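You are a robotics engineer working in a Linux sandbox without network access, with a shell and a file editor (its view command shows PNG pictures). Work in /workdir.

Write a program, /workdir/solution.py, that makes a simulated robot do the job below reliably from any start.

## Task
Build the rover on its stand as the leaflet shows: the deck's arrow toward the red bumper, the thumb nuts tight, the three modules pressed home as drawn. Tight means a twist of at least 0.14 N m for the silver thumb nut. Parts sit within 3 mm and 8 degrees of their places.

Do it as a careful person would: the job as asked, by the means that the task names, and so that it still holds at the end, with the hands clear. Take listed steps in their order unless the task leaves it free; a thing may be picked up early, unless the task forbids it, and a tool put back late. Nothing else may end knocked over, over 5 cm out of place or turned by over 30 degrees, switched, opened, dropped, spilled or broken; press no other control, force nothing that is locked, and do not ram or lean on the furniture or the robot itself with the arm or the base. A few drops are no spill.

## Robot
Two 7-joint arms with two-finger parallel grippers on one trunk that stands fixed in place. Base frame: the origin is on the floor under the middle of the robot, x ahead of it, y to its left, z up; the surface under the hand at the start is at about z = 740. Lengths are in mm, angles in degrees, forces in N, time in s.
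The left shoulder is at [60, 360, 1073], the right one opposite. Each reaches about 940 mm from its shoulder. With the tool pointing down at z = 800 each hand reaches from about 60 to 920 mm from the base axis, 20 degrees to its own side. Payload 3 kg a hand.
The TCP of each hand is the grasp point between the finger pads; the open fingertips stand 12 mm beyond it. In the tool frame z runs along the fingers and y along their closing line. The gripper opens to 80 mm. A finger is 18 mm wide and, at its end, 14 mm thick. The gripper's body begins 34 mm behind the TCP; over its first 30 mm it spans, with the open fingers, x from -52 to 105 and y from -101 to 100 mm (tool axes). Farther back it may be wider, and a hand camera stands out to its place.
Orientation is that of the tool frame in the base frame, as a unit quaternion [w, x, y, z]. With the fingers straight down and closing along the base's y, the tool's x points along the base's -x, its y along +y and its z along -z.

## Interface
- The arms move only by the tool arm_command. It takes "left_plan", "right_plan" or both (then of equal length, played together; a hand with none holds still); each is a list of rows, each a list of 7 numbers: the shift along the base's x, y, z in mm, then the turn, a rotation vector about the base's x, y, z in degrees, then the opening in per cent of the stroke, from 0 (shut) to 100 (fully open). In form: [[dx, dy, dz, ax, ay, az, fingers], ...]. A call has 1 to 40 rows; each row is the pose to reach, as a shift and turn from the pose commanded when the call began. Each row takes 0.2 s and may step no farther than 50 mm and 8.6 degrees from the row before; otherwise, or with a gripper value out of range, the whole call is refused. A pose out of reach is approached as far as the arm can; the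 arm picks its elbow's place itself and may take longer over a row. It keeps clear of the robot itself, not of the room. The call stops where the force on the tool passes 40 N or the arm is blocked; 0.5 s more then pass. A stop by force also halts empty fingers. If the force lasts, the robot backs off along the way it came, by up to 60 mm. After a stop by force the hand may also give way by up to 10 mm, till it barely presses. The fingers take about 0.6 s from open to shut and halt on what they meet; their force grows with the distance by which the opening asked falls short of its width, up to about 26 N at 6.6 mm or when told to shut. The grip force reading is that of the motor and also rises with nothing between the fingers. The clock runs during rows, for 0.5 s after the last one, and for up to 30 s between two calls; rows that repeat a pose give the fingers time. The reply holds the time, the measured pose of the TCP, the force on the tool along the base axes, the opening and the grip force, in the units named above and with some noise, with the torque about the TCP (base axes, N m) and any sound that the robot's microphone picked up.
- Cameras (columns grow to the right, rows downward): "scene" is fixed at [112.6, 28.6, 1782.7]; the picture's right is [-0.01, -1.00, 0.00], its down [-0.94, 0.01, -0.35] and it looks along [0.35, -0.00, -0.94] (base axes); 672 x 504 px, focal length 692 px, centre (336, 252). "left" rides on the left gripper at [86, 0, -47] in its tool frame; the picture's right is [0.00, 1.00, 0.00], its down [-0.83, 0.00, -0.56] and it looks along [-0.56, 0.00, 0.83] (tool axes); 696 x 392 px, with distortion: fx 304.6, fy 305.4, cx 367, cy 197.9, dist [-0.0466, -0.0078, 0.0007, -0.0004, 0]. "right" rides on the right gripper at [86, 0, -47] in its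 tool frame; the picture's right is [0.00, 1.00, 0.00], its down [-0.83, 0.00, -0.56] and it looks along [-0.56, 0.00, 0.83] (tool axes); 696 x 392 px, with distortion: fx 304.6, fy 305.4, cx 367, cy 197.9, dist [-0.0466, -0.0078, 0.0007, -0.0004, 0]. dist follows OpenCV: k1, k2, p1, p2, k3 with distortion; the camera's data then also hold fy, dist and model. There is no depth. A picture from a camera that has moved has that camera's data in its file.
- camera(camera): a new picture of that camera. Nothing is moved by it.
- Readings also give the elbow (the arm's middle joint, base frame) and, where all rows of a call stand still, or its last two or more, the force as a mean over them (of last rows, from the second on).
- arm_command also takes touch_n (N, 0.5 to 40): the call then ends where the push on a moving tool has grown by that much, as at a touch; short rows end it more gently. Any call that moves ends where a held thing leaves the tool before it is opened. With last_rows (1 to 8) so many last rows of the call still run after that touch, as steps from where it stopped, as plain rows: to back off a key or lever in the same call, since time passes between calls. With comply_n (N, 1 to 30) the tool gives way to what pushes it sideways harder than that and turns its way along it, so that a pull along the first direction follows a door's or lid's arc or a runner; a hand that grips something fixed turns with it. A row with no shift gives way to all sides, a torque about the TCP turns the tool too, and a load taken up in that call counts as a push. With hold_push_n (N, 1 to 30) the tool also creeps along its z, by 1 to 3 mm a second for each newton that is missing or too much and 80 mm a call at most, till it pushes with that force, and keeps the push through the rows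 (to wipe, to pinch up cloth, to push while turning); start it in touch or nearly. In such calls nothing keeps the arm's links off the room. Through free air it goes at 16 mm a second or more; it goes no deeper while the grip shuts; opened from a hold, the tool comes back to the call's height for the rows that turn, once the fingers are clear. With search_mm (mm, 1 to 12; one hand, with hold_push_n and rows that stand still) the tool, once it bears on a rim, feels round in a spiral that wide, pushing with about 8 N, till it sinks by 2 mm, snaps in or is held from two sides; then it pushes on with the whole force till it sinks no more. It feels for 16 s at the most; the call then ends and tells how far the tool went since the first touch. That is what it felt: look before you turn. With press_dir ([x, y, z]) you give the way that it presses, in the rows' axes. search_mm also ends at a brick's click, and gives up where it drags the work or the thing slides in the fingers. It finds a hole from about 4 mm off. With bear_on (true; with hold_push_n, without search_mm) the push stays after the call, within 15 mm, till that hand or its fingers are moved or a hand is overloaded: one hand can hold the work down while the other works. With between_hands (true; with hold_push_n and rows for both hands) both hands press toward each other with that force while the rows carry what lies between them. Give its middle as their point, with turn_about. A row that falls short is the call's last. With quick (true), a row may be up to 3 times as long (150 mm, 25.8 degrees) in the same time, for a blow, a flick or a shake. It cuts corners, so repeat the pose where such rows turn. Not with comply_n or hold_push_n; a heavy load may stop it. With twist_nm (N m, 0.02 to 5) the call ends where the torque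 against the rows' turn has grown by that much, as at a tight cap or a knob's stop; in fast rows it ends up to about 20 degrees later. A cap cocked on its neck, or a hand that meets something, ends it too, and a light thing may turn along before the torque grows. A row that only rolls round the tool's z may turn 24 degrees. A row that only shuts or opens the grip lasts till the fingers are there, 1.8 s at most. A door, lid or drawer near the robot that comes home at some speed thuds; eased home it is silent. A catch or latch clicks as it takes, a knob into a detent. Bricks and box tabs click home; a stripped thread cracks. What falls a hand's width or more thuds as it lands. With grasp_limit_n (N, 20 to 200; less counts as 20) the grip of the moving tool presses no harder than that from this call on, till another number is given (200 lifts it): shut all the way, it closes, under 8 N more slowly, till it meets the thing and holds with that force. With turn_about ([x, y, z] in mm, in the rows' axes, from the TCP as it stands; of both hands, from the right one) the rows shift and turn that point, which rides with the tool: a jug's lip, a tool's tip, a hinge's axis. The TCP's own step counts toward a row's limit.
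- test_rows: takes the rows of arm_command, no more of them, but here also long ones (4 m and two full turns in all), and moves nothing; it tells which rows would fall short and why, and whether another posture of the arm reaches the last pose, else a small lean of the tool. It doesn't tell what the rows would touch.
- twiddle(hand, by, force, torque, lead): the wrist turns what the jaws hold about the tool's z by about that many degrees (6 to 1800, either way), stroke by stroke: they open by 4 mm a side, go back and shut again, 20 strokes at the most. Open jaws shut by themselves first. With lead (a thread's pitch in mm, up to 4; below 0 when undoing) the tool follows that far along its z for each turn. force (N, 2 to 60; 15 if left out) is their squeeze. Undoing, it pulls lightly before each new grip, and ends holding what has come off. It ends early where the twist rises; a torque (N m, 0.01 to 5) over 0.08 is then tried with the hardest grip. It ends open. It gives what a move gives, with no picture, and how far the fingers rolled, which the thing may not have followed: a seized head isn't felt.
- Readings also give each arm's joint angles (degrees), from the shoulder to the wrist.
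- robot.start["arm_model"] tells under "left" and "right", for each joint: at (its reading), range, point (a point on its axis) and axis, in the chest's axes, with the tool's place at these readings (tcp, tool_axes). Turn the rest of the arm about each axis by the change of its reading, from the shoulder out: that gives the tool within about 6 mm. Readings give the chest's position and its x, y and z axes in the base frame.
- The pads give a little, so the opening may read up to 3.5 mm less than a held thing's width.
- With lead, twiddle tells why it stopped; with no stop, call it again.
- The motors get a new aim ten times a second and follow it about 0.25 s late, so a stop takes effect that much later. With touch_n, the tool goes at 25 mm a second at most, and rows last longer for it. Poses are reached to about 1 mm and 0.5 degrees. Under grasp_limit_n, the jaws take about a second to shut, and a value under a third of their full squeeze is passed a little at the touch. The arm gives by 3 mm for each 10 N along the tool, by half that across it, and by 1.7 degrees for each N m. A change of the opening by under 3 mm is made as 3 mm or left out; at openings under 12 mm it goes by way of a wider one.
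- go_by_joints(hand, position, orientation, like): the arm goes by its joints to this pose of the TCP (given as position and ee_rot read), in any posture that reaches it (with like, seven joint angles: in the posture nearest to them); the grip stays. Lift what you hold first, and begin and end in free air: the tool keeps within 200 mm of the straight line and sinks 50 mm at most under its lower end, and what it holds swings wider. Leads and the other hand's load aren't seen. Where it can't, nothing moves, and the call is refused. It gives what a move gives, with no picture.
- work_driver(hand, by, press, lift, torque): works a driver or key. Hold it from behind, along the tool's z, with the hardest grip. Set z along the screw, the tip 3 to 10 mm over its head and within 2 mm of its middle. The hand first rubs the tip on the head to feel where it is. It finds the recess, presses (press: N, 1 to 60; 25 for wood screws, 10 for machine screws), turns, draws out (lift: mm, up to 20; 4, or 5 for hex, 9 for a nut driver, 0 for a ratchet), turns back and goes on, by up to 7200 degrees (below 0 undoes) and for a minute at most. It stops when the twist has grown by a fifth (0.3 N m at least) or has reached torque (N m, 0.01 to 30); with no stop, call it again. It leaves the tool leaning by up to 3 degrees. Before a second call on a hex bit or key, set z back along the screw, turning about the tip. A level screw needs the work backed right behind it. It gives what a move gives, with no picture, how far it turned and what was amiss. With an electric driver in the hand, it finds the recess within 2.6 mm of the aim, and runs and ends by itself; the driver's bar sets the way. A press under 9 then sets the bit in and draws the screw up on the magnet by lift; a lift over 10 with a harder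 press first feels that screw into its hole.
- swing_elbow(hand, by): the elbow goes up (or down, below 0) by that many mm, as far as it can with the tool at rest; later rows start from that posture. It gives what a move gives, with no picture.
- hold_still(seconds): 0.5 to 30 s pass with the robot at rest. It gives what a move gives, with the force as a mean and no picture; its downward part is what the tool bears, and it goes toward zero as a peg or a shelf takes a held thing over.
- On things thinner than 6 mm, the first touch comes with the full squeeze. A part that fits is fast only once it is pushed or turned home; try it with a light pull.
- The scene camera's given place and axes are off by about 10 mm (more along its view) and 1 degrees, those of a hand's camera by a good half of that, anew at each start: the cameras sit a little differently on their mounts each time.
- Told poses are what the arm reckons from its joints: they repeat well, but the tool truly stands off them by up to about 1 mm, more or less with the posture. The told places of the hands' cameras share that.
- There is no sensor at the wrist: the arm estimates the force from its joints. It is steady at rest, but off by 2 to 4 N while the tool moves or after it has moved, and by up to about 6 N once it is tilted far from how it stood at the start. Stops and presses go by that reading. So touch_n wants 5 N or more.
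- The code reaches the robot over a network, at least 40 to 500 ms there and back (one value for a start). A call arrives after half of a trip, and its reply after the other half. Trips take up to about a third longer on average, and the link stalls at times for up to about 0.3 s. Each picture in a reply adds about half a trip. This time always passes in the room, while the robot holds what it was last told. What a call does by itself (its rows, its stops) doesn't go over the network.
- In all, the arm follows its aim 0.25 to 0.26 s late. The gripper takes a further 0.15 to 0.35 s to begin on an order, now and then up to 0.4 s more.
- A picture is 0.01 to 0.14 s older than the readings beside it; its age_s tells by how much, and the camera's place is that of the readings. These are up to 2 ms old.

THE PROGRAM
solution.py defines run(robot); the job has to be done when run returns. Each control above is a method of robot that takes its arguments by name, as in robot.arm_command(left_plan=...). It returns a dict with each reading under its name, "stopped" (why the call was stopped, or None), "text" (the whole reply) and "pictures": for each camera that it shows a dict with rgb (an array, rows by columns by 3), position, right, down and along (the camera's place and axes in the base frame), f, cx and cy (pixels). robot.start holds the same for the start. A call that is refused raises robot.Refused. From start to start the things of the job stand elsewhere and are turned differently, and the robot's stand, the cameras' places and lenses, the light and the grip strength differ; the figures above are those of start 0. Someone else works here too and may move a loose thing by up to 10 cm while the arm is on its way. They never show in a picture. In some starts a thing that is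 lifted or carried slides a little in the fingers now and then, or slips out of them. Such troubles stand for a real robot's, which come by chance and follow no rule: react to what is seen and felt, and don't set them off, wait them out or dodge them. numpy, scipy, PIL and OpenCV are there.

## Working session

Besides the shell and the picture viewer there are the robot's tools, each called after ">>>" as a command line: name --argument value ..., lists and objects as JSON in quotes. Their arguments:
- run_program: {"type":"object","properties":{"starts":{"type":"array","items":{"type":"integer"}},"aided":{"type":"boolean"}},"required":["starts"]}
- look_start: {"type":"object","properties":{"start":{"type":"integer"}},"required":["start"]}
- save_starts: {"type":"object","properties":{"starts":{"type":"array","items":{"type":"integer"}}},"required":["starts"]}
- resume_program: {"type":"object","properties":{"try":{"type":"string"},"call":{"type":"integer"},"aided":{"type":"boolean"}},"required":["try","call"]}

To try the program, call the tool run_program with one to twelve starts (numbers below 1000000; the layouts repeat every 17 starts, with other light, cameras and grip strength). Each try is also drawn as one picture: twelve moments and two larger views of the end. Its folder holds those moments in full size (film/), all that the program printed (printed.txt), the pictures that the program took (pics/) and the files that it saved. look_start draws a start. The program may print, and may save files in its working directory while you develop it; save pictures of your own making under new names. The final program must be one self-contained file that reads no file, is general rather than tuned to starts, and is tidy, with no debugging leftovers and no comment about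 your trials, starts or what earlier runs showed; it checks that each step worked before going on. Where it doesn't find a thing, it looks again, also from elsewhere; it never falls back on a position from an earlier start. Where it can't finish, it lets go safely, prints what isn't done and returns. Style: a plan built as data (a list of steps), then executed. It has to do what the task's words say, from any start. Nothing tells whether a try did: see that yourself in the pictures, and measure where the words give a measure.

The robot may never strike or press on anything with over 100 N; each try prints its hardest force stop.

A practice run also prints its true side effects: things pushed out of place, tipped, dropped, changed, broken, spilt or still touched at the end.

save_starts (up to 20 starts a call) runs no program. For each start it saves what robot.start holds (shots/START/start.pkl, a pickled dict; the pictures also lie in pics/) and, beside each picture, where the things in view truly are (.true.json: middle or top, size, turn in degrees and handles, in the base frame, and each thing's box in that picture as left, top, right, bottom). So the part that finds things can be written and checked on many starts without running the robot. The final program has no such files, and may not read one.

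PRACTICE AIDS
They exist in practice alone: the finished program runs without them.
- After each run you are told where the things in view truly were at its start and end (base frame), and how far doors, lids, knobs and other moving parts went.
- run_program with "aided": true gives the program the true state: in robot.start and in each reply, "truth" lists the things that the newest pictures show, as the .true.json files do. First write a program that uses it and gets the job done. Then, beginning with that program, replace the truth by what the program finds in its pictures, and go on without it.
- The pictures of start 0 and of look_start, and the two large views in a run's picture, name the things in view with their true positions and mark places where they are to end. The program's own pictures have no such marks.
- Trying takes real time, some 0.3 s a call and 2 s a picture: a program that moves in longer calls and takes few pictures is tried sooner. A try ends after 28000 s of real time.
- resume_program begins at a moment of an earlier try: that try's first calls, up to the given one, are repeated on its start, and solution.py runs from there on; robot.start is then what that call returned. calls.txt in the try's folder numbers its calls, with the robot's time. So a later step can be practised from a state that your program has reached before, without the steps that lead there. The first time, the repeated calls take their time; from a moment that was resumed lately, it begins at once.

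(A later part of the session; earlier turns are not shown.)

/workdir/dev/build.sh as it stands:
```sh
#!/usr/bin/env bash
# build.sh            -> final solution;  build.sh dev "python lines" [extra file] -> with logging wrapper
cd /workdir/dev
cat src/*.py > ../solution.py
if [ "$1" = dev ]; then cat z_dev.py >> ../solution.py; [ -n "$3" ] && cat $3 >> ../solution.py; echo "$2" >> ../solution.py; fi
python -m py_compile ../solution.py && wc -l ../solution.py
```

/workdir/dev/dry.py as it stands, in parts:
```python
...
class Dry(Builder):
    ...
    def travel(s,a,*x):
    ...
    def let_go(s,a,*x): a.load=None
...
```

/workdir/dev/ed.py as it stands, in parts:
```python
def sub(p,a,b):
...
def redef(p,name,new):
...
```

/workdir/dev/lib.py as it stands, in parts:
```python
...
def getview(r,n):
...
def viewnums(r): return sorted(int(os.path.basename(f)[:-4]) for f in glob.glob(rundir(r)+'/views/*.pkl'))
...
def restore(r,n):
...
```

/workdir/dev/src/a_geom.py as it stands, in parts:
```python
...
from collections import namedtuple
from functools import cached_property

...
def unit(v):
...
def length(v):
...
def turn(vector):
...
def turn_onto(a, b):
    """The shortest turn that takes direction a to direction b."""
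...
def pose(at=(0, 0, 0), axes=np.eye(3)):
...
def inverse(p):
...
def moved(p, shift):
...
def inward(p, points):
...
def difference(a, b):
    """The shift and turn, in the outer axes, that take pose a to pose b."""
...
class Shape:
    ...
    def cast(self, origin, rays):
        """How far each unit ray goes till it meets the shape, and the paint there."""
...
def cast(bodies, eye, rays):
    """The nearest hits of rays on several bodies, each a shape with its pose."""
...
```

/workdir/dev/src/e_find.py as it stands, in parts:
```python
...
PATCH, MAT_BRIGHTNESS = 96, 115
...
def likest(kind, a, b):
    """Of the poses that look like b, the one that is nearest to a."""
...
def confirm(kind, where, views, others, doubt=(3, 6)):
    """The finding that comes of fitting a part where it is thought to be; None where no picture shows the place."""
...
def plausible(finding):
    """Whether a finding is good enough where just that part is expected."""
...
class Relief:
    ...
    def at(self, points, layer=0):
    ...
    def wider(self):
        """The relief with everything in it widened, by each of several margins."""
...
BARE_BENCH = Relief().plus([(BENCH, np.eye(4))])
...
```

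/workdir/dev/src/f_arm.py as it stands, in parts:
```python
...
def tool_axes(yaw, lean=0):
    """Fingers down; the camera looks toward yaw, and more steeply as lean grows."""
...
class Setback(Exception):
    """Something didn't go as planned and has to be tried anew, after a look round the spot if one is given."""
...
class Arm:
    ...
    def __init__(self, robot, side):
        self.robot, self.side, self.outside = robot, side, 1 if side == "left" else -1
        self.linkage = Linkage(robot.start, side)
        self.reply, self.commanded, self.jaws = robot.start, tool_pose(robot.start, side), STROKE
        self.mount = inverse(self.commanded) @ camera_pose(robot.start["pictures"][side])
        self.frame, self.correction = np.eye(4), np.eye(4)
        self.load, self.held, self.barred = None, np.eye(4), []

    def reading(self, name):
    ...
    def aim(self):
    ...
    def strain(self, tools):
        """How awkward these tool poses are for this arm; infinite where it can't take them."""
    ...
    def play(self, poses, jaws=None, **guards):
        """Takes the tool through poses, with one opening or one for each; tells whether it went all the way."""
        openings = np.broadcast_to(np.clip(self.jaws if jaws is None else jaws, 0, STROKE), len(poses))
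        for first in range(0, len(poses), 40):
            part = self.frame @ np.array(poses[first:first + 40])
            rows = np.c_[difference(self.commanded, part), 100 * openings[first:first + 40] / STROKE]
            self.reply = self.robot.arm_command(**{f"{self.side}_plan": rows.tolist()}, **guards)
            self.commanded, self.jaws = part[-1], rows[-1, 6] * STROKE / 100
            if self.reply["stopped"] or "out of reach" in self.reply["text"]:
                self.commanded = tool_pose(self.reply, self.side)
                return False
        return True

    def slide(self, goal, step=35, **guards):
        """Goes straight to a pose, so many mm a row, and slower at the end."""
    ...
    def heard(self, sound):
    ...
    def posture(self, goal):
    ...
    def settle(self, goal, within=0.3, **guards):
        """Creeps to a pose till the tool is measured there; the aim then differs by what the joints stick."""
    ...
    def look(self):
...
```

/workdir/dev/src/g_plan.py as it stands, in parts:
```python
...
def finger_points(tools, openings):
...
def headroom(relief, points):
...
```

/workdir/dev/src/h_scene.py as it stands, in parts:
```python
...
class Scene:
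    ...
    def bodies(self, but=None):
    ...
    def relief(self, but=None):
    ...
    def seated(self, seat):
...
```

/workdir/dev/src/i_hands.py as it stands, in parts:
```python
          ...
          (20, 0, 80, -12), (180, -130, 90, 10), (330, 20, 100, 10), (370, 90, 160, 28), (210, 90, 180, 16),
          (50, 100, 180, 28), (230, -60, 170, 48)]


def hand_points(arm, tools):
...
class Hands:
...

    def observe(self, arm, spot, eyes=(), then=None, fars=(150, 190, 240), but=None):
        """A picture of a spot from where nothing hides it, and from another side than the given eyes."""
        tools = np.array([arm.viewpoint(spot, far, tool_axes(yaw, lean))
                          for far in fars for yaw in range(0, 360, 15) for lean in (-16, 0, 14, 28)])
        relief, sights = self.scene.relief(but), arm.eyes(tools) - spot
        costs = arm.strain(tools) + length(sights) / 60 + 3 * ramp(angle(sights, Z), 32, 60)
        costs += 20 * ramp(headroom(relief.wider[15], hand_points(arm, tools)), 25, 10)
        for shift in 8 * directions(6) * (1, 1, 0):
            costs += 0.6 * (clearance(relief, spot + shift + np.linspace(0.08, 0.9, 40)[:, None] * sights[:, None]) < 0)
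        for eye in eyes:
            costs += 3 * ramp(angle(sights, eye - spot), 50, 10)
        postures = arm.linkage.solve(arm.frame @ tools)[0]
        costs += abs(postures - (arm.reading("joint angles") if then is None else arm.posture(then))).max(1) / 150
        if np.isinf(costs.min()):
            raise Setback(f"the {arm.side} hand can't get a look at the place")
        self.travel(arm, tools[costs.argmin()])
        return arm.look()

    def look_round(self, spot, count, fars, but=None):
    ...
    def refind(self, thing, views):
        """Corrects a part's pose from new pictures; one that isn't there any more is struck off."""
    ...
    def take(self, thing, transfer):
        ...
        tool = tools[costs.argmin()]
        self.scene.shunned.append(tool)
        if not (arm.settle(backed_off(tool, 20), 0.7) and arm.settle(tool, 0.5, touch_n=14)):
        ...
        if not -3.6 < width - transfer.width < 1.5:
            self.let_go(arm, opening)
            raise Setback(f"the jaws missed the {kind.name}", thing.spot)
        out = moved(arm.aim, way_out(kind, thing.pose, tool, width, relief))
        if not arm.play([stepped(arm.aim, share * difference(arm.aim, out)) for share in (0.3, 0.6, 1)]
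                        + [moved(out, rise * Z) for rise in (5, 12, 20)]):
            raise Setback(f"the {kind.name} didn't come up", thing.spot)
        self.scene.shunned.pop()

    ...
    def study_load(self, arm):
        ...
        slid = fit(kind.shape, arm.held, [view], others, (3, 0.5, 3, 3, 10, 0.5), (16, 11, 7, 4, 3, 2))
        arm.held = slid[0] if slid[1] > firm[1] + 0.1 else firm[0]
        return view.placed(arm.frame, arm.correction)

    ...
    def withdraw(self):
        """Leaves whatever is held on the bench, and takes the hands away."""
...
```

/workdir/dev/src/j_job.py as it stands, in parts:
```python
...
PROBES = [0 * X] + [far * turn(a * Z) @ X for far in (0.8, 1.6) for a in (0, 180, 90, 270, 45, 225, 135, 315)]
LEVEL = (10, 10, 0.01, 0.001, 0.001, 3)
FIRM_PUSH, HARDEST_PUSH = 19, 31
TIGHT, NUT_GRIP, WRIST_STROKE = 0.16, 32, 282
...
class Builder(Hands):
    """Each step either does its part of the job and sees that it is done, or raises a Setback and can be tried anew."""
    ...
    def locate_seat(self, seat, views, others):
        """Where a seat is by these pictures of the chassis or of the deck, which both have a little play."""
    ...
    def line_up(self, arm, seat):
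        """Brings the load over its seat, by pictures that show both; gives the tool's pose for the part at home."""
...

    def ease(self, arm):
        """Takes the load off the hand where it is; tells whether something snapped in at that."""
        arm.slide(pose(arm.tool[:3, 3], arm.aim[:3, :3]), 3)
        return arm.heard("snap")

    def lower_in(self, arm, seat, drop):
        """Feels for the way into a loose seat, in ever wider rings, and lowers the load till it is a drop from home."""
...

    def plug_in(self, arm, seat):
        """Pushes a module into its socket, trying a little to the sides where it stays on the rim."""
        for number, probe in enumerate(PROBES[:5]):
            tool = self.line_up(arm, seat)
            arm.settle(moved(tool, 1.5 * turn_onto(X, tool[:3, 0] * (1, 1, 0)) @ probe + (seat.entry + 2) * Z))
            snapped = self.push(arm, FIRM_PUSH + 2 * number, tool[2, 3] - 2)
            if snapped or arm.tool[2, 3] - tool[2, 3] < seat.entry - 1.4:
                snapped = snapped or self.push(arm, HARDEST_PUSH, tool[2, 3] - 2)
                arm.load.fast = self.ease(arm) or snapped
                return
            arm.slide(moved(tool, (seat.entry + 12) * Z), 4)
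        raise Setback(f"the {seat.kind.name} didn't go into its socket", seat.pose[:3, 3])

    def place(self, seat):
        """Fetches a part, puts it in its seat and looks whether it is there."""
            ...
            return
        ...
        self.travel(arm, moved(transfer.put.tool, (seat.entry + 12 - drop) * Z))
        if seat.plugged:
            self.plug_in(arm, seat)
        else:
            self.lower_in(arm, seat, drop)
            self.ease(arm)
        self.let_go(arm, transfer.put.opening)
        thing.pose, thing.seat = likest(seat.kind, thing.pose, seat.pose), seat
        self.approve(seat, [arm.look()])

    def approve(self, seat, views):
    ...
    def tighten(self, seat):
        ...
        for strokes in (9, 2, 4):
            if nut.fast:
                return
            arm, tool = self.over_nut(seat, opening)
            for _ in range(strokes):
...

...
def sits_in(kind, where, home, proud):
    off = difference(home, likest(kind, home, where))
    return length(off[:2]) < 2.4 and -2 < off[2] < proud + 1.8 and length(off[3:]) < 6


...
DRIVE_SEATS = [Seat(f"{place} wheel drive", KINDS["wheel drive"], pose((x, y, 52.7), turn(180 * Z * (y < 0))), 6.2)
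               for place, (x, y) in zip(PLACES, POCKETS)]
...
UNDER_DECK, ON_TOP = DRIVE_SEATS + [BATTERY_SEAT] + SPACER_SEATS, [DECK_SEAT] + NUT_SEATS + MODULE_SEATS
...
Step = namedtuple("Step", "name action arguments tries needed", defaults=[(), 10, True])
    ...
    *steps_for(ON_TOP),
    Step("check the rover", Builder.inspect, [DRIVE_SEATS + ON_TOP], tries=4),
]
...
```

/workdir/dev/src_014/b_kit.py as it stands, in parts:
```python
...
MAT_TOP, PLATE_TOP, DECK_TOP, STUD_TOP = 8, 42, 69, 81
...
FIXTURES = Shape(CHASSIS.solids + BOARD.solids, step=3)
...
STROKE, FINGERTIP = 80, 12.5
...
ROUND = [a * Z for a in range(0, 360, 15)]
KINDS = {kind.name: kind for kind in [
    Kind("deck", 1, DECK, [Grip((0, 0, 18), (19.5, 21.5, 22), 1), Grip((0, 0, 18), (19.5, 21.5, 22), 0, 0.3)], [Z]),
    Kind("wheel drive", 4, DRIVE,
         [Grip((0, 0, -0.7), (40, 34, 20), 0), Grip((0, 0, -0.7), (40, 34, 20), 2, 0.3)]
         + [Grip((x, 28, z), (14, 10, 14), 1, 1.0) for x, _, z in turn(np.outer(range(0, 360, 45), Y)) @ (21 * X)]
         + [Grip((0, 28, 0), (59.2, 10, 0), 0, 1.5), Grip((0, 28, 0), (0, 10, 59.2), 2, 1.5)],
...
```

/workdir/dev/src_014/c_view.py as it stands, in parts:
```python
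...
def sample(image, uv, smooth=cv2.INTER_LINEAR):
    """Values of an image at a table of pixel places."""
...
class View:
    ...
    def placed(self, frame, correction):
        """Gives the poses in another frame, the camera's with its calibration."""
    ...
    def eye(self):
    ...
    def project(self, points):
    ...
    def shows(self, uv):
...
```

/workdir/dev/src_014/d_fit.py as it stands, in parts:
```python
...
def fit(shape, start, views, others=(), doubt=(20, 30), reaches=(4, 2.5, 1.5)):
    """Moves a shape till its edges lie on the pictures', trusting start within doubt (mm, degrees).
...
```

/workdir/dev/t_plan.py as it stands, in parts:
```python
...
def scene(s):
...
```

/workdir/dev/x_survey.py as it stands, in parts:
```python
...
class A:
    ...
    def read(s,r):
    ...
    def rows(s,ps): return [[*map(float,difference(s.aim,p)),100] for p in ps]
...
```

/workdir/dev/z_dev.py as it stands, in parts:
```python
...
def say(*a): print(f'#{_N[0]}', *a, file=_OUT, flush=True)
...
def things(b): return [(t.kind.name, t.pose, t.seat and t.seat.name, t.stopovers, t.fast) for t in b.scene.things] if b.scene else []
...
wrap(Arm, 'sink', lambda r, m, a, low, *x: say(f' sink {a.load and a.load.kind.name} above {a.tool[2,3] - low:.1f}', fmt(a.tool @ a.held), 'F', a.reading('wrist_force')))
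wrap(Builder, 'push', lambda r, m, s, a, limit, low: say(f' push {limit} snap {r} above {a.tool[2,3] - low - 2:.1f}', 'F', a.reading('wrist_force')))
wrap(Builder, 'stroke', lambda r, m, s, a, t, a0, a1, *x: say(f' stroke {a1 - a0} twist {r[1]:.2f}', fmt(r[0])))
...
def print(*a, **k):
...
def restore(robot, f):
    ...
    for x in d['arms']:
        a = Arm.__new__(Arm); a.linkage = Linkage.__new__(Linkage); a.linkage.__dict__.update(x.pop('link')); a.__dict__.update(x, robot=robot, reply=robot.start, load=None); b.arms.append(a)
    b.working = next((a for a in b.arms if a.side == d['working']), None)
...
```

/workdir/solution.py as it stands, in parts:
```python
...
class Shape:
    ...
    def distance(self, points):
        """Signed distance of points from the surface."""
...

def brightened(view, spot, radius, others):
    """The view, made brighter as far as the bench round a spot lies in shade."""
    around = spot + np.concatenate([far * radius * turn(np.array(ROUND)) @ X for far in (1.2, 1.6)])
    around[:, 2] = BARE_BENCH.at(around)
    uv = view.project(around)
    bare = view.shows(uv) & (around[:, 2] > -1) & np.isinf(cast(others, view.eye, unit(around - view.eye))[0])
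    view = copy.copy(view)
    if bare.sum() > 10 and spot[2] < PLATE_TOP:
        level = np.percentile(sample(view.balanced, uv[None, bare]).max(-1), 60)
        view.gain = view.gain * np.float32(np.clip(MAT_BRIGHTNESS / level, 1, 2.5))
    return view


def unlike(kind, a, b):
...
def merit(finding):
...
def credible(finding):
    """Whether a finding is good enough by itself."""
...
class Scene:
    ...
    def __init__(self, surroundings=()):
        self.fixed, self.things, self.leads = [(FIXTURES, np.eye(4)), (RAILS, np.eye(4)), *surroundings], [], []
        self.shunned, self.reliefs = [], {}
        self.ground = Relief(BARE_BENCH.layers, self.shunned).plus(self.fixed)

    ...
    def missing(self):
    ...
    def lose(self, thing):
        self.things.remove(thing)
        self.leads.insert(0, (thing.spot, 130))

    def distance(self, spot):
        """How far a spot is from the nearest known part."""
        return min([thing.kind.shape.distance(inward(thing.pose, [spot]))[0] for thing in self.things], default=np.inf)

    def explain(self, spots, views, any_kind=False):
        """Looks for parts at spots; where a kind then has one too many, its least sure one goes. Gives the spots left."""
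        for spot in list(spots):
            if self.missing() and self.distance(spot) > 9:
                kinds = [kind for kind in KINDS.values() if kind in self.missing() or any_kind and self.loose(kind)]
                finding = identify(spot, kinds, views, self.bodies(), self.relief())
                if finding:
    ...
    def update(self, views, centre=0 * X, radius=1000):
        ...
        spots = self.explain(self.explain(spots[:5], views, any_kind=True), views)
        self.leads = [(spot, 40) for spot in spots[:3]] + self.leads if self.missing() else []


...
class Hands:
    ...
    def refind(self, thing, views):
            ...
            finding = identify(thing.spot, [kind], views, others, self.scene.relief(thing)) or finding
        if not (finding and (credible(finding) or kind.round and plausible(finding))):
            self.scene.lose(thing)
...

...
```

View /workdir/v/a.jpg

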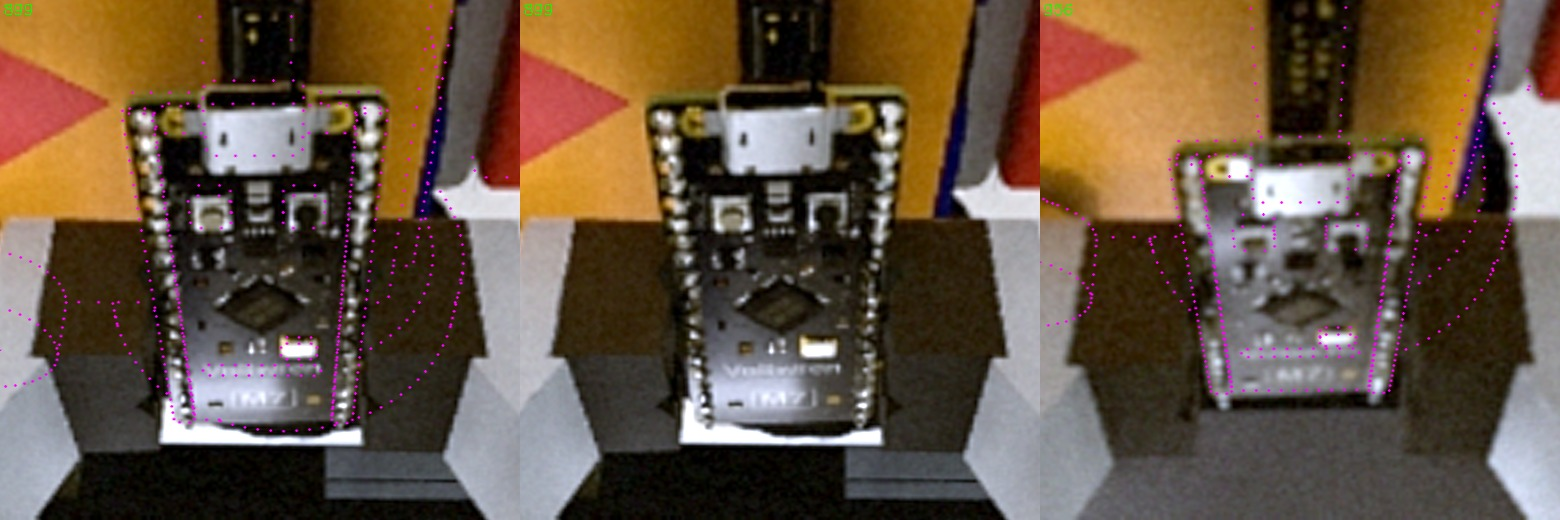

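```bash
cd /workdir/dev; cp -r src src_015; grep -h "NOTE" ../runs/01[345]_*/log.txt | grep -o "heard: [a-z ,]*" | sort | uniq -c; sed -n 1,75p src/g_plan.py | cut -c1-150; ./L 15/17 162 162; ./L 15/17 177 178; cat ed.py
```

```text
     42 heard: snap
      2 heard: thud


# ---------------------------------------------------------------- planning grasps

Reach = namedtuple("Reach", "cost tool opening")
Transfer = namedtuple("Transfer", "cost arm width held pick put")
Drag = namedtuple("Drag", "cost arm tool opening shift")


def shell(shape, step):
    """Points all over a shape, its corners among them."""
    points = []
    for solid in shape.solids:
        ticks = [np.linspace(-1, 1, int(np.ceil(2 * half / step)) + 1) for half in solid.half]
        cube = np.array([p for p in itertools.product(*ticks) if max(map(abs, p[:2])) == 1 or p[2] == 1])
        if solid.axis == 2:
            cube = cube[(cube[:, 2] == 1) | (np.arange(len(cube)) % 5 == 0)]
            cube[:, :2] /= np.maximum(length(cube[:, :2]), 1)[:, None]
        points.append(solid.centre + cube * solid.half)
    points = np.concatenate(points)
    return points[shape.distance(points + 0.1 * Z) > -0.05]


FINGER_SHELL, PALM_SHELL = shell(FINGER, 4.4), shell(PALM, 9)
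FEELERS = np.array([(x, side * y, FINGERTIP) for side in (-1, 1) for x in (-9, 9) for y in (0, 14)]
                   + [(x, y, -34) for x in (-20, 20) for y in (-95, -50, 0, 50, 95)])
FEELER_SIDES = np.repeat([-1, 1, 0], [4, 4, 10])
GAPS = np.array([7, 4.5, 2.5])
# How a transfer may depart from a square grasp: by a turn about the tool's axes with which the jaws come at the part,
# to right it as they shut, and by an angle about their closing line by which they leave it tipped, to right itself.
SKEWS = [np.r_[askew, 0] for askew in (0 * Z, 13 * Z, -13 * Z, 12 * X, -12 * X, 25 * Z, -25 * Z)]
ODD_SKEWS = [np.array([x, y, z, 0]) for z in (0, -6, 6, -19, 19, -33, 33) for x in (0, -9, 9) for y in (-2.5, 2.5)]
DISC = np.array([r * turn(a) @ X for r in np.linspace(0, 1, 6) for a in ROUND])
HOPELESS = 10.0


def finger_points(tools, openings):
    openings = np.broadcast_to(openings, len(tools))[:, None]
    return np.concatenate([carried(tools @ finger, FINGER_SHELL) for finger in finger_poses(openings)], 1)


def headroom(relief, points):
    return (points[..., 2] - relief.at(points)).min(-1)


def clearance(relief, points):
    """Like headroom, but points may also pass under an overhang."""
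    high = points[..., 2]
    under = np.minimum(high - relief.at(points, 1), -relief.at(points, 2) - high)
    return np.maximum(high - relief.at(points), under).min(-1)


def crowding(relief, tools, openings):
    """How tight these poses are for the hand: 0 with room all round, infinite where it would touch."""
    costs, palm = np.full(len(tools), np.inf), carried(tools, PALM_SHELL)
    free = (headroom(relief.wider[4], palm) > 2) & (palm[..., 0].max(1) < WALL - 30)
    palm, fingers = palm[free], finger_points(tools[free], np.broadcast_to(openings, len(tools))[free])
    low = clearance(relief.wider[1], fingers)
    costs[free] = (np.where(low > 1.2, 0.4 * ramp(low, 3, 1.2), np.inf)
                   + 1.2 * (clearance(relief.wider[2], fingers) < 1) + 0.5 * (clearance(relief.wider[4], fingers) < 1)
                   + 1.0 * (headroom(relief.wider[6], palm) < 3) + 0.5 * ramp(headroom(relief.wider[10], palm), 10, 2))
    for failed in relief.shunned:
        parallel = abs(np.sum(tools[:, :3, :3] * failed[:3, :3], 1)).min(1) > np.cos(np.radians(20))
        costs += 1.5 * parallel * (length(tools[:, :3, 3] - failed[:3, 3]) < 12)
    return costs


def slant(downward):
    """The cost of a tool that doesn't point straight down, from the downward part of its axis."""
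    degrees = np.degrees(np.arccos(np.clip(downward, -1, 1)))
    return np.where(degrees < 70, (degrees / 45) ** 2 + 3 * ramp(degrees, 50, 70), np.inf)


def best_reaches(relief, arms, tools, widths, costs, gaps=GAPS):
    """For each arm and each row of alternative tool poses: the best of them, and how far the jaws can open there."""
#162   look
#162   fit locate_seat 0.75 0.3 0.2 0.0 -0.0 0.0 -0.0
#162   fit locate_seat 0.75 0.4 0.1 0.0 -0.0 0.0 -0.1
#162  seat 0.3 0.2 0.0 -0.0 0.0 -0.0
#162   confirm wheel drive 0.76/0.83 -0.1 0.2 0.5 -0.1 -0.5 0.0
#162 STEP 4 place the front left wheel drive sim 311 real 422 cpu 52
#162 TAKE wheel drive (-366.9,-7.6,24.8 t26) left c1.4 w40 op54/49 26/0 -> (84.0,26.0,52.7 t0)
#177   . go_ l 0 [576.9,-151.0,889.4] F [1.8,1.6,-0.2] op 39.5 25.9 q[42,43,2,81,-1,55,-134]
#178   . arm l 6 [579.6,-151.5,825.2] F [5.1,1.3,6.9] op 39.5 26.1 q[42,49,2,81,-3,48,-133]
def sub(p,a,b):
    p='/workdir/dev/'+(p if '.' in p else [f'src/{f}' for f in __import__('os').listdir('/workdir/dev/src') if f[0]==p and f.endswith('.py')][0])
    s=open(p).read(); assert s.count(a)==1,(p,a[:60],s.count(a)); open(p,'w').write(s.replace(a,b))
def redef(p,name,new):
    "replace a whole def (method or function)"
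    import re
    p='/workdir/dev/'+[f'src/{f}' for f in __import__('os').listdir('/workdir/dev/src') if f[0]==p and f.endswith('.py')][0]
    s=open(p).read(); m=list(re.finditer(r'^( *)def '+name+r'\(.*\n(?:\n*\1 +.*\n)*',s,re.M)); assert len(m)==1,(name,len(m))
    open(p,'w').write(s[:m[0].start()]+new.lstrip('\n')+s[m[0].end():])
```

```bash
cd /workdir/dev; cat lib.py | cut -c1-220 | head -40; cat > t_piv.py <<'EOF'
from lib import *
for run,n in (('15/17',180),('15/17',183),('15/17',194),('15/4',222),('15/2',956),('15/5',1348),('15/17',1249),('15/7',1093)):
    v=getview(run,min(viewnums(run),key=lambda k:abs(k-n))); d=v.d
    if d['load'] is None: continue
    kind=KINDS[v.things[d['load']][0]]
    others=[(s,inverse(v.tool)@p) for s,p in [(FIXTURES,np.eye(4))]+[(KINDS[k].shape,p) for i,(k,p) in enumerate(v.things) if i!=d['load']]]
    v.placed(v.told_tool,d['correction']); h=d['held']; out=[]
    for a in (0,-15,15):
        st=pose(4*Z,turn(a*Y))@pose(-4*Z)@h
        p,s=fit(kind.shape,st,[v],others,(3,.5,3,3,10,.5),(16,11,7,4,3,2)); out.append(f'{s:.2f} {difference(h,p)[[0,2,4]].round(1)}')
    print(run,n,kind.name,*out)
EOF
python t_piv.py
```

```text
import glob,pickle,time,sys,os
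os.environ['OMP_NUM_THREADS']=os.environ['OPENBLAS_NUM_THREADS']='1'
for _f in sorted(glob.glob('/workdir/dev/src/*.py')): exec(compile(open(_f).read(),_f,'exec'))
np.set_printoptions(precision=2,suppress=True,linewidth=170)
def survey_file(s): return glob.glob(f'/workdir/runs/00[78]_start{s or 17}/survey.pkl')[0]
def save(name,ims,cols,sc=1):
    ims=[cv2.resize(np.clip(i,0,255).astype(np.uint8),None,fx=sc,fy=sc,interpolation=cv2.INTER_CUBIC if sc>1 else cv2.INTER_AREA) for i in ims]
    ims=[i if i.ndim==3 else np.dstack([i]*3) for i in ims]
    h=max(i.shape[0] for i in ims); w=max(i.shape[1] for i in ims)
    W=np.zeros((h*((len(ims)+cols-1)//cols),w*cols,3),np.uint8)
    for k,i in enumerate(ims): W[h*(k//cols):h*(k//cols)+i.shape[0],w*(k%cols):w*(k%cols)+i.shape[1]]=i
    cv2.imwrite('/workdir/v/'+name+'.jpg',W[...,::-1],[1,92])
TRUTH=pickle.load(open('/workdir/dev/truth.pkl','rb'))
NAMES={'wheel drive':'wheel drive','rover battery':'battery','motor driver':'motor driver','rover controller':'controller','range sensor':'range sensor','silver thumb nut':'thumb nut','deck spacer':'spacer','rover deck':
def true_kit(s): return pose(np.array([x['centre'] for x in TRUTH[s%17] if x['name']=='rover deck'][0])+(-20,255,-41),turn(-90*Z))
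def load(s):
    d=pickle.load(open(survey_file(s),'rb')); c=pickle.load(open(f'/workdir/dev/cache/cal{s}.pkl','rb')); K=pose(c['K'][:3,3],turn(turn_vector(c['K'][:3,:3])*Z))
    return [View(e['pic'],inverse(tool_pose(e['read'],e['hand']))@camera_pose(e['pic']),80).placed(K,c['C'][e['hand']]) for e in d['log']],K,inward(K,c['pts'])
def crop(v,spot,half,bodies=(),size=360,others=()):
    """aimed crop with outlines of bodies"""
    spot=np.array(spot,float); far=length(spot-v.eye); ax=v.pose[:3,:3]@turn_onto(Z,inward(v.pose,spot)); f=size/2*far/half
    st=(np.arange(size)-(size-1)/2)/f; rays=np.dstack([*np.meshgrid(st,st),np.ones((size,size))])@ax.T
    im=np.clip(sample(v.balanced,v.project(v.eye+far*rays),cv2.INTER_CUBIC),0,255); im=(255*(im/255)**.8).astype(np.uint8)
    for sh,P in bodies:
        k=outline(sh,P,v.eye,[b for b in list(bodies)+list(others) if b[1] is not P])[0]; c=(outward(P,sh.edges[0][k])-v.eye)@ax
        for q in c[:,:2]/c[:,2:]*f+(size-1)/2:
            if abs(q).max()<5000: cv2.circle(im,tuple(np.rint(q*8).astype(int).tolist()),6,(255,0,255),-1,cv2.LINE_AA,3)
    return im
def load4():
    K=true_kit(0); out=[]
    for h,H in (('l','left'),('r','right')):
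        x=pickle.load(open(f'/workdir/dev/cal_{h}.pkl','rb'))['x']
        for f in sorted(glob.glob(f'/workdir/runs/004_start0/{h}[0-9]*.pkl')):
            d=pickle.load(open(f,'rb')); r=[v for k,v in d.items() if isinstance(v,dict) and H+'_position' in v][0]
            out.append(View(d['pic'],inverse(tool_pose(r,H))@camera_pose(d['pic']),80).placed(K,nudge(x)))
    return out,K
def rundir(r): return glob.glob(f'/workdir/runs/*{r.split("/")[0]}_start{r.split("/")[1]}')[0]
def getview(r,n):
    d=pickle.load(open(f'{rundir(r)}/views/{n}.pkl','rb')); v=View.__new__(View); v.__dict__.update(d['view']); v.rgb=cv2.imdecode(d['png'],1); v.d=d
    v.things=[(t[0],v.tool@d['held'] if d['load'] is not None and k==d['load'] else t[1]) for k,t in enumerate(d['things'])]
15/17 180 wheel drive 0.39 [ 0.4 -0.7 -4.8] 0.36 [ -1.    2.3 -10.9] 0.33 [ 0.7 -2.6  4.5]
15/17 183 wheel drive 0.63 [-0.5  1.5 -5.8] 0.64 [-0.4  1.4 -5.9] 0.51 [ 1.7 -3.   0. ]
15/17 194 wheel drive 0.65 [-0.8  2.  -2.8] 0.57 [-0.5  1.5 -4.9] 0.55 [ 1.  -1.9  0.6]
15/4 222 wheel drive 0.70 [-2.3  5.2 -1.2] 0.70 [-2.4  5.3 -1.4] 0.71 [-2.1  5.1 -1. ]
15/2 956 controller 0.66 [ 2.1 -1.5  0.8] 0.62 [ 1.7 -2.6 -2.1] 0.33 [ 1.3  2.7 10.2]
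15/5 1348 range sensor 0.59 [0.5 3.3 5.9] 0.60 [0.4 3.3 5.4] 0.57 [0.9 3.1 6.6]
15/17 1249 range sensor 0.60 [ 0.4 -1.5 -2.1] 0.61 [-0.4  0.1  3.4] 0.59 [ 0.5 -1.6 -2. ]
15/7 1093 range sensor 0.61 [-0.4  0.4 -1.6] 0.63 [-0.5  0.4 -1.9] 0.60 [-0.4  0.4 -1.1]
```

```bash
cd /workdir/dev; cat > e1.py <<'EOF'
from ed import *
# sounds
sub('f','''        self.load, self.held, self.barred = None, np.eye(4), []
''','''        self.load, self.held, self.barred, self.snapped = None, np.eye(4), [], False
''')
sub('f','''            self.commanded, self.jaws = part[-1], rows[-1, 6] * STROKE / 100
''','''            self.commanded, self.jaws = part[-1], rows[-1, 6] * STROKE / 100
            self.snapped |= self.heard("snap")
''')
sub('i','''        arm.held = slid[0] if slid[1] > firm[1] + 0.1 else firm[0]
''','''        deeper = length(slid[0][:3, 3] - view.eye) - length(firm[0][:3, 3] - view.eye)
        arm.held = slid[0] if slid[1] > firm[1] + 0.07 + 0.045 * min(abs(deeper), 4) else firm[0]
''')
redef('j','push','''
    def push(self, arm, lowest, rim=np.inf, on_rim=HARDEST_PUSH):
        """Pushes down, a little more each time, till something snaps in; above the height of a rim, less hard.

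        A hard push beyond the end of the stand would tip the rover, so the hand braces itself to stay in line.
        """
        lean = 0.2 * unit((inward(arm.frame, arm.linkage.points[0]) - arm.tool[:3, 3]) * (1, 1, 0))
        line = arm.tool[0, 3]
        for _ in range(28):
            (along, _, high), force, home = arm.tool[:3, 3], arm.reading("wrist_force")[2], arm.snapped
            if high < lowest or force > (on_rim if high > rim else HARDEST_PUSH):
                break
            if force < TIPPING_PUSH:
                line = along
            if not arm.play([moved(arm.aim, 1.3 * (lean - Z) + np.clip(line - along, -1.5, 1.5) * X)]) or home:
                break
''')
redef('j','ease','''
    def ease(self, arm):
        """Takes the load off the hand where it is."""
        arm.slide(pose(arm.tool[:3, 3], arm.aim[:3, :3]), 3)
''')
redef('j','plug_in','''
    def plug_in(self, arm, seat):
        """Pushes a module into its socket, trying a little to the sides where it stays on the rim."""
        for number, probe in enumerate(PROBES[:5]):
            tool = self.line_up(arm, seat)
            rim = tool[2, 3] + seat.entry - 1.4
            arm.settle(moved(tool, 1.5 * turn_onto(X, tool[:3, 0] * (1, 1, 0)) @ probe + (seat.entry + 2) * Z))
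            self.push(arm, tool[2, 3] - 3, rim, FIRM_PUSH + 2 * number)
            if arm.snapped or arm.tool[2, 3] < rim:
                return
            arm.slide(moved(tool, (seat.entry + 12) * Z), 4)
        raise Setback(f"the {seat.kind.name} didn't go into its socket", seat.pose[:3, 3])
''')
sub('j','''        if seat.plugged:
            self.plug_in(arm, seat)
        else:
            self.lower_in(arm, seat, drop)
            self.ease(arm)
        self.let_go(arm, transfer.put.opening)
        thing.pose, thing.seat = likest(seat.kind, thing.pose, seat.pose), seat
        self.approve(seat, [arm.look()])
''','''        arm.snapped = False
        if seat.plugged:
            self.plug_in(arm, seat)
        else:
            self.lower_in(arm, seat, drop)
        self.ease(arm)
        self.let_go(arm, transfer.put.opening)
        thing.pose, thing.seat, thing.fast = likest(seat.kind, thing.pose, seat.pose), seat, arm.snapped
        if not thing.fast:
            self.approve(seat, [arm.look()])
''')
redef('j','approve','''
    def seen_in(self, seat, views):
        """Whether these pictures show a part in its seat; if so, they also tell how proud it stands."""
        thing, kind = self.scene.seated(seat), seat.kind
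        home = self.locate_seat(seat, views, self.scene.bodies())
        findings = [confirm(kind, moved(home, high * Z), views, self.scene.bodies(thing), (1.5, 3))
                    for high in np.arange(0, seat.proud + 1, 2.5)]
        best = max(filter(None, findings), key=merit, default=None)
        if not (best and plausible(best) and sits_in(kind, best.pose, home, seat.proud * (not thing.fast))):
            return False
        thing.pose = likest(kind, thing.pose, moved(home, np.clip(best.pose[2, 3] - home[2, 3], 0, seat.proud) * Z))
        return True

    def approve(self, seat, views):
        """Sees that a part that isn't fast yet is in its seat, taking more pictures where these leave a doubt."""
        thing = self.scene.seated(seat)
        if not self.seen_in(seat, views):
            views = self.look_round(thing.spot, 3, NEAR, thing)
            if not self.seen_in(seat, views):
                thing.seat = None
                self.refind(thing, views)
                raise Setback(f"the {seat.name} doesn't sit in its place")
''')
redef('j','inspect','''
    def look_over(self):
        return [view for x in (-45, 45) for view in self.look_round(np.array([x, 0, 65]), 2, (210, 250))]

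    def inspect(self, seats):
        """Looks these seats over from all sides, and mends what is amiss."""
        views = self.look_over()
        for seat in filter(self.scene.seated, seats):
            self.approve(seat, views)
        for seat in seats:
            self.place(seat)

    def sign_off(self, seats):
        """Looks the finished rover over."""
        views = self.look_over()
        for seat in seats:
            thing = self.scene.seated(seat)
            if not (self.seen_in(seat, views) or self.seen_in(seat, self.look_round(thing.spot, 3, NEAR, thing))):
                raise Setback(f"the {seat.name} isn't seen in its place")
''')
sub('j','''            self.let_go(arm, opening)
            self.approve(seat, [arm.look()])
        if not nut.fast:
            raise Setback(f"the {seat.name} doesn't come tight")
''','''            self.let_go(arm, opening)
            if nut.fast:
                nut.pose = moved(nut.pose, (seat.pose - nut.pose)[2, 3] * Z)
                return
            self.approve(seat, [arm.look()])
        raise Setback(f"the {seat.name} doesn't come tight")
''')
sub('j','''            if nut.fast:
                return
            arm, tool = self.over_nut''','''            arm, tool = self.over_nut''')
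redef('j','press','''
    def point_at(self, arm, spot, lean=0):
        """Brings the shut fingertips just over what stands at a spot, the hand turned and leaning to its own side."""
        tool = pose(spot, tool_axes(90 - 90 * arm.outside, -lean)) @ pose((-9 * np.sign(lean), 0, -FINGERTIP))
        tool = moved(tool, (3 - headroom(self.scene.relief().wider[2], finger_points(tool[None], 0))[0]) * Z)
        self.travel(arm, moved(tool, 35 * Z), 0)
        if not arm.settle(tool, 0.5):
            raise Setback(f"the {arm.side} hand was stopped over the rover", spot)
        return tool

    @contextmanager
    def holding_down(self, arm, spot):
        """Keeps one hand's fingertips on the rover while the other hand works."""
        self.point_at(arm, spot, 25)
        arm.slide(moved(arm.aim, -4 * Z), 2)
        self.working = None
        try:
            yield
        finally:
            self.withdraw()
            self.working = arm
            self.let_go(arm, 0)

    def press(self, seat):
        """Presses a module that hasn't snapped in yet home with the fingertips, while the far end is held down."""
        self.place(seat)
        thing, spot = self.scene.seated(seat), seat.pose[:3, 3]
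        if thing.fast:
            return
        helper, arm = self.arms if spot[0] >= 0 else self.arms[::-1]
        with self.holding_down(helper, spot * (-1, 1, 1)) if spot[0] else nullcontext():
            arm.snapped = False
            self.push(arm, self.point_at(arm, thing.pose[:3, 3])[2, 3] - seat.proud - 7)
            firm = arm.reading("wrist_force")[2] > HARDEST_PUSH
            self.ease(arm)
            self.let_go(arm, 0)
        if arm.snapped:
            thing.pose = seat.pose
        else:
            self.approve(seat, self.look_round(spot, 3, NEAR, thing))
            if not firm or thing.pose[2, 3] > spot[2] + 1.5:
                raise Setback(f"the {seat.name} hasn't gone home")
        thing.fast = True
''')
sub('j','FIRM_PUSH, HARDEST_PUSH = 19, 31','TIPPING_PUSH, FIRM_PUSH, HARDEST_PUSH = 10, 19, 31')
sub('j','Step("check the rover", Builder.inspect, [DRIVE_SEATS + ON_TOP], tries=4)','Step("check the rover", Builder.sign_off, [ON_TOP], tries=2)')
sub('j','-2 < off[2] < proud + 1.8','-2.4 < off[2] < proud + 2.4')
sub('i','fars=(150, 190, 240), but=None','fars=NEAR, but=None')
sub('i','''(50, 100, 180, 28), (230, -60, 170, 48)]
''','''(50, 100, 180, 28), (230, -60, 170, 48)]
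NEAR = (150, 190, 240)
''')
EOF
python e1.py; head -20 src/a_geom.py; cat > t_hold.py <<'EOF'
from lib import *
for s,n in ((2,938),(4,1040),(5,1113),(7,907),(9,883),(13,960),(14,1109),(15,1039),(16,978),(17,1086)):
    b=restore(f'15/{s}',n); out=[]
    for arm in b.arms:
        for lean in (0,25):
            t=pose((-80*arm.outside,0,95),tool_axes(90-90*arm.outside,-lean)); out.append(f'{arm.strain(t[None])[0]:.1f}')
        out.append(arm.posture(t).astype(int))
    out.append(f'{b.arms[1].strain(pose((0,0,150),tool_axes(180))[None])[0]:.1f}')
    print(s,b.arms[0].frame[:2,3].astype(int),*out)
EOF
sed -i 's/^from functools import/from contextlib import contextmanager, nullcontext\nfrom functools import/' src/a_geom.py; python t_hold.py
```

```text
"""Builds the rover kit on its stand with two arms and their hand cameras.

Lengths are in mm and angles in degrees; a pose is a 4 x 4 matrix.
"""
import copy
import itertools
from collections import namedtuple
from functools import cached_property

import cv2
import numpy as np
from scipy import ndimage
from scipy.optimize import least_squares
from scipy.spatial.transform import Rotation

# ---------------------------------------------------------------- geometry

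X, Y, Z = np.eye(3)


2 [457  32] 0.0 0.3 [  29   12    2  143   66   22 -120] 0.0 0.2 [  36   16    2  138   65   20 -112] 0.0
4 [508  81] 0.0 0.2 [  20   15    1  139   57   26 -120] 0.0 0.1 [  36   24    2  126   55   22 -102] 0.1
5 [608 -67] 0.0 0.0 [ 28  33   2 110  43  29 -97] 0.0 0.0 [  16   26    1  120   45   32 -111] 0.0
7 [657  32] 0.0 0.0 [  17   34    1  108   41   35 -104] 0.0 0.0 [ 23  37   1 103  39  34 -98] 0.0
9 [558  32] 0.0 0.1 [  22   22    2  127   51   28 -111] 0.0 0.1 [  28   26    2  123   50   26 -105] 0.0
13 [ 507 -117] 0.0 0.1 [ 38  27   2 122  53  21 -97] 0.0 0.1 [  15   14    1  140   56   28 -123] 0.0
14 [458  32] 0.0 0.3 [  29   13    2  143   66   22 -120] 0.0 0.2 [  36   16    2  138   65   20 -113] 0.0
15 [507  33] 0.0 0.2 [  25   17    2  136   58   25 -116] 0.0 0.1 [  32   21    2  131   57   23 -108] 0.0
16 [557 -17] 0.0 0.1 [  27   25    2  124   51   26 -106] 0.0 0.1 [  23   23    2  127   51   27 -110] 0.0
17 [557 -67] 0.0 0.1 [  31   28    2  120   49   25 -100] 0.0 0.1 [  18   21    2  130   51   29 -115] 0.0
```

```bash
cd /workdir/dev; cat > t_fin.py <<'EOF'
from lib import *
import sys
def b2(view, spot, radius, others):
    around = spot + np.concatenate([far * radius * turn(np.array(ROUND)) @ X for far in (1.2, 1.6)])
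    low = spot[2] < PLATE_TOP
    if low: around[:, 2] = BARE_BENCH.at(around)
    uv = view.project(around)
    bare = view.shows(uv)
    if low: bare &= (around[:, 2] > -1) & np.isinf(cast(others, view.eye, unit(around - view.eye))[0])
    view = copy.copy(view)
    if bare.sum() > 10:
        level = np.percentile(sample(view.balanced, uv[None, bare]).max(-1), 60)
        view.gain = view.gain * np.float32(np.clip(MAT_BRIGHTNESS / level, 1, 2.5))
    return view
b1=brightened
for s,n,last in ((7,1157,1171),(4,1279,1295),(5,1403,1419),(9,1021,1036),(14,1306,1320),(16,1182,1196),(17,1352,1367)):
    b=restore(f'15/{s}',n); views=[getview(f'15/{s}',k) for k in viewnums(f'15/{s}') if n<k][:4]
    for brightened in (b1,b2):
        out=[]
        for seat in DRIVE_SEATS+ON_TOP:
            t=b.scene.seated(seat); home=b.locate_seat(seat,views,b.scene.bodies()); f=confirm(seat.kind,home,views,b.scene.bodies(t),(1.5,3))
            out.append(f'{f.score*100:3.0f}/{f.share*100:2.0f}{f.pose[2,3]-home[2,3]:+.1f}'+' !'[not(plausible(f) and sits_in(seat.kind,f.pose,home,0))] if f else '-')
        print(s,*out)
EOF
python t_fin.py
```

```text
7  54/89+0.2   16/28+0.1!  52/71-0.1   64/68+0.4   70/60+0.8   63/75+0.3   92/80+0.6   98/76+0.5   75/79+0.5   95/71+1.1  162/64+0.3   76/61+0.7 
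7  54/89+0.2   16/28+0.1!  52/71-0.1   64/68+0.4   70/60+0.8   63/75+0.3   92/80+0.6   98/76+0.5   75/79+0.5   95/71+1.1  162/64+0.3   76/61+0.7 
4  52/73-0.5  -  49/59-0.2   76/89+0.0   77/67-0.3   80/77-0.9  103/79-0.7   72/75-0.9   51/76-0.9   95/71-0.2  135/62-0.5   65/60-0.5 
4  52/73-0.5  -  49/59-0.2   76/89+0.0   77/67-0.3   80/77-0.9  103/79-0.7   72/75-0.9   51/76-0.9   95/71-0.2  135/62-0.5   65/60-0.5 
5 - -  30/75-0.0   54/82+0.3   77/60+0.2   61/76-0.3   79/72-0.2   96/83-0.1   93/82-0.2  100/72+0.4  158/70+0.1   77/63-0.1 
5 - -  30/75-0.0   54/82+0.3   77/60+0.2   61/76-0.3   79/72-0.2   96/83-0.1   93/82-0.2  100/72+0.4  158/70+0.1   77/63-0.1 
9 -  57/55-0.2   53/69-0.1   73/67+0.9   76/69+0.9   61/75+0.4   88/78+0.5  104/83+0.7   83/80+0.6   95/79+1.4  162/73+0.8   73/65+0.5 
9 -  57/55-0.2   53/69-0.1   73/67+0.9   76/69+0.9   61/75+0.4   88/78+0.5  104/83+0.7   83/80+0.6   95/79+1.4  162/73+0.8   73/65+0.5 
14  60/80+1.3   73/62+0.3   46/94+0.4   26/67+0.0   81/71+0.6   89/80+0.1   69/75-0.0   65/77+0.2   82/79+0.0  106/75+0.6  155/65+0.5   78/67+0.5 
14  60/80+1.3   73/62+0.3   46/94+0.4   26/67+0.0   81/71+0.6   89/80+0.1   69/75-0.0   65/77+0.2   82/79+0.0  106/75+0.6  155/65+0.5   78/67+0.5 
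16  43/93+0.0   54/61+0.2   48/69-0.2   68/67-0.0   81/72+0.2   57/76-0.4   84/80-0.2  111/87-0.2   88/79-0.3   93/74+1.4  157/74-0.2   75/64-0.3 
16  43/93+0.0   54/61+0.2   48/69-0.2   68/67-0.0   81/72+0.2   57/76-0.4   84/80-0.2  111/87-0.2   88/79-0.3   93/74+1.4  157/74-0.2   75/64-0.3 
17 - -  25/74+0.2   57/78+0.6   79/66+1.3   55/71+0.7   80/74+0.9   95/81+1.0   89/81+0.9   91/70+1.4  148/68+1.3   79/64+1.1 
17 - -  25/74+0.2   57/78+0.6   79/66+1.3   55/71+0.7   80/74+0.9   95/81+1.0   89/81+0.9   91/70+1.4  148/68+1.3   79/64+1.1 
```

```bash
cd /workdir/dev; sed -i 's/^import sys/import sys,lib/; s/for brightened in (b1,b2):/for lib.brightened in (b2,):/' t_fin.py; python t_fin.py
```

```text
7  54/89+0.2   27/43+0.2!  52/71-0.1   64/68+0.4   70/60+0.8   62/75+0.3   99/81+0.5   98/76+0.5   75/79+0.5   95/71+1.1  162/64+0.3   76/61+0.7 
4  52/73-0.5  -  49/59-0.2   76/89+0.0   77/67-0.3   80/77-0.9  102/79-0.7   72/75-0.9   51/76-0.9   95/71-0.2  135/62-0.5   65/60-0.5 
5 - -  30/75-0.0   54/82+0.3   77/60+0.2   61/76-0.3   76/72-0.2   96/84-0.1   93/82-0.2   99/73+0.4  159/70+0.1   77/63-0.1 
9 -  64/57-0.2   53/69-0.1   73/67+0.9   76/69+0.9   61/75+0.4   89/78+0.5  104/83+0.7   83/80+0.6   95/79+1.4  162/73+0.8   73/65+0.5 
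14  60/80+1.3   74/67+0.2   46/94+0.4   26/67+0.0   81/71+0.6   89/80+0.1   66/76-0.0   65/77+0.2   82/79+0.0  105/75+0.6  155/65+0.5   78/67+0.5 
16  43/93+0.0   61/66+0.3   48/69-0.2   68/67-0.0   81/72+0.2   57/76-0.4   86/80-0.2  111/87-0.2   88/79-0.3   93/74+1.4  157/74-0.2   75/64-0.3 
17 - -  25/74+0.2   57/78+0.6   79/66+1.3   55/72+0.7   77/75+0.9   95/81+1.0   89/81+0.9   90/71+1.4  148/68+1.3   79/64+1.1 
```

```bash
cd /workdir/dev; cat > e2.py <<'EOF'
from ed import *
redef('e','brightened','''
def brightened(view, spot, radius, others):
    """The view, made brighter as far as the surroundings of a spot lie in shade."""
    around, on_bench = spot + np.concatenate([far * radius * turn(np.array(ROUND)) @ X for far in (1.2, 1.6)]), spot[2] < PLATE_TOP
    if on_bench:
        around[:, 2] = BARE_BENCH.at(around)
        around = around[(around[:, 2] > -1) & np.isinf(cast(others, view.eye, unit(around - view.eye))[0])]
    uv, view = view.project(around), copy.copy(view)
    if view.shows(uv).sum() > 10:
        level = np.percentile(sample(view.balanced, uv[None, view.shows(uv)]).max(-1), 60)
        view.gain = view.gain * np.float32(np.clip(MAT_BRIGHTNESS / level, 1, 2.5))
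    return view
''')
sub('e','''    around, on_bench = spot + np.concatenate([far * radius * turn(np.array(ROUND)) @ X for far in (1.2, 1.6)]), spot[2] < PLATE_TOP
    if on_bench:''','''    around = spot + np.concatenate([far * radius * turn(np.array(ROUND)) @ X for far in (1.2, 1.6)])
    if spot[2] < PLATE_TOP:''')
sub('h','self.shunned, self.reliefs = [], {}','self.once_lost, self.shunned, self.reliefs = [], [], {}')
sub('h','''        self.things.remove(thing)
        self.leads.insert(0, (thing.spot, 130))
''','''        self.things.remove(thing)
        self.once_lost.append(thing)
        self.leads.insert(0, (thing.spot, 130))

    def regain(self, views):
        """Takes back the missing parts that these pictures show, however faintly, where they were lost."""
        for thing in self.once_lost:
            if thing.kind in self.missing() and thing not in self.things and self.distance(thing.spot) > 9:
                finding = confirm(thing.kind, thing.pose, views, self.bodies())
                if finding and plausible(finding):
                    thing.pose, thing.sure = finding.pose, merit(finding)
                    self.things.append(thing)
''')
sub('h','''        self.leads = [(spot, 40) for''','''        self.regain(views)
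        self.leads = [(spot, 40) for''')
sub('i','''        if not (finding and (credible(finding) or kind.round and plausible(finding))):''',
'''        lenient = kind.round or thing in self.scene.once_lost
        if not (finding and (credible(finding) or lenient and plausible(finding))):''')
sub('j','spot[2] + 1.5','spot[2] + 2')
sub('z_dev.py',"lambda r, m, s, a, limit, low: say(f' push {limit} snap {r} above {a.tool[2,3] - low - 2:.1f}'","lambda r, m, s, a, low, *x: say(f' push snap {a.snapped} above {a.tool[2,3] - low - 3:.1f}'")
sub('z_dev.py',"reply=robot.start, load=None)","reply=robot.start, load=None, snapped=False)")
EOF
python e2.py; grep -n "def restore" -A8 lib.py | cut -c1-200; bash build.sh dev 'RESUME="/workdir/runs/015_start2/ck938.pkl"'; python -c "import sys; sys.path.insert(0,'..'); import os; os.chdir('/tmp'); exec(open('/workdir/solution.py').read())"
```

```text
46:def restore(r,n):
47-    d=pickle.load(open(f'{rundir(r)}/ck{n}.pkl','rb')); b=Builder.__new__(Builder); b.arms=[]
48-    for x in d['arms']:
49-        a=Arm.__new__(Arm); a.linkage=Linkage.__new__(Linkage); a.linkage.__dict__.update(x.pop('link')); a.barred=[]; a.__dict__.update(x,load=None); b.arms.append(a)
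50-    b.working=next((a for a in b.arms if a.side==d['working']),None)
51-    b.scene=Scene([(Shape([Solid(*x) for x in s],st),p) for s,st,p in d['fixed']])
52-    for n,p,seat,so,*fast in d['things']:
53-        t=Thing(KINDS[n],p); t.fast=any(fast); t.stopovers=so; t.seat=next((s for s in SEATS if s.name==seat),None); b.scene.things.append(t)
54-    return b
2342 ../solution.py
```

>>> resume_program --try "015_start2" --call 938

```text
start 2: the program ran to its end; ended at 1982 s after 223 calls; force stops 0; side effects: none; picture: runs/016_start2/film.png
truly, at the start (base frame, mm): wheel drive middle [288.0, 222.0, 768.0], turned 58.0 degrees; wheel drive middle [422.0, 310.0, 768.0], turned -11.0 degrees; wheel drive middle [352.0, 413.0, 767.0], turned 21.0 degrees; wheel drive middle [547.0, 230.0, 763.0], turned -90.0 degrees; rover battery middle [294.0, 56.0, 757.0], turned 133.0 degrees; deck spacer middle [271.0, -66.0, 760.0], turned -24.0 degrees; deck spacer middle [377.0, -111.0, 760.0], turned 9.0 degrees; deck spacer middle [581.0, -32.0, 752.0], turned -119.0 degrees; deck spacer middle [384.0, -13.0, 760.0], turned -157.0 degrees; rover deck middle [478.0, -223.0, 781.0], turned -90.0 degrees; silver thumb nut middle [535.0, 22.0, 754.0], turned -54.0 degrees; silver thumb nut middle [251.0, 137.0, 750.0], turned 97.0 degrees; silver thumb nut middle [256.0, -140.0, 750.0], turned 95.0 degrees; silver thumb nut middle [300.0, -231.0, 754.0], turned -26.0 degrees; motor driver middle [411.0, -369.0, 750.0], turned 116.0 degrees; rover controller middle [365.0, -218.0, 755.0], turned -144.0 degrees
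truly, at the end (base frame, mm): wheel drive middle [424.0, -52.0, 793.0], turned -90.0 degrees; wheel drive middle [425.0, 116.0, 793.0], turned -90.0 degrees; wheel drive middle [492.0, 116.0, 793.0], turned 90.0 degrees; wheel drive middle [491.0, -52.0, 793.0], turned 90.0 degrees; rover battery middle [458.0, 32.0, 792.0], turned -90.0 degrees; deck spacer middle [422.0, -8.0, 794.0], turned -100.0 degrees; deck spacer middle [422.0, 72.0, 794.0], turned 66.0 degrees; rover deck middle [458.0, 31.0, 827.0], turned -90.0 degrees; silver thumb nut middle [494.0, -8.0, 815.0], turned -101.0 degrees; silver thumb nut middle [422.0, -8.0, 815.0], turned 55.0 degrees; silver thumb nut middle [422.0, 72.0, 815.0], turned 106.0 degrees; silver thumb nut middle [494.0, 72.0, 815.0], turned -99.0 degrees; motor driver middle [459.0, 109.0, 821.0], turned -90.0 degrees; rover controller middle [458.0, -49.0, 817.0], turned -90.0 degrees; range sensor middle [458.0, 29.0, 856.0], turned -92.0 degrees
```

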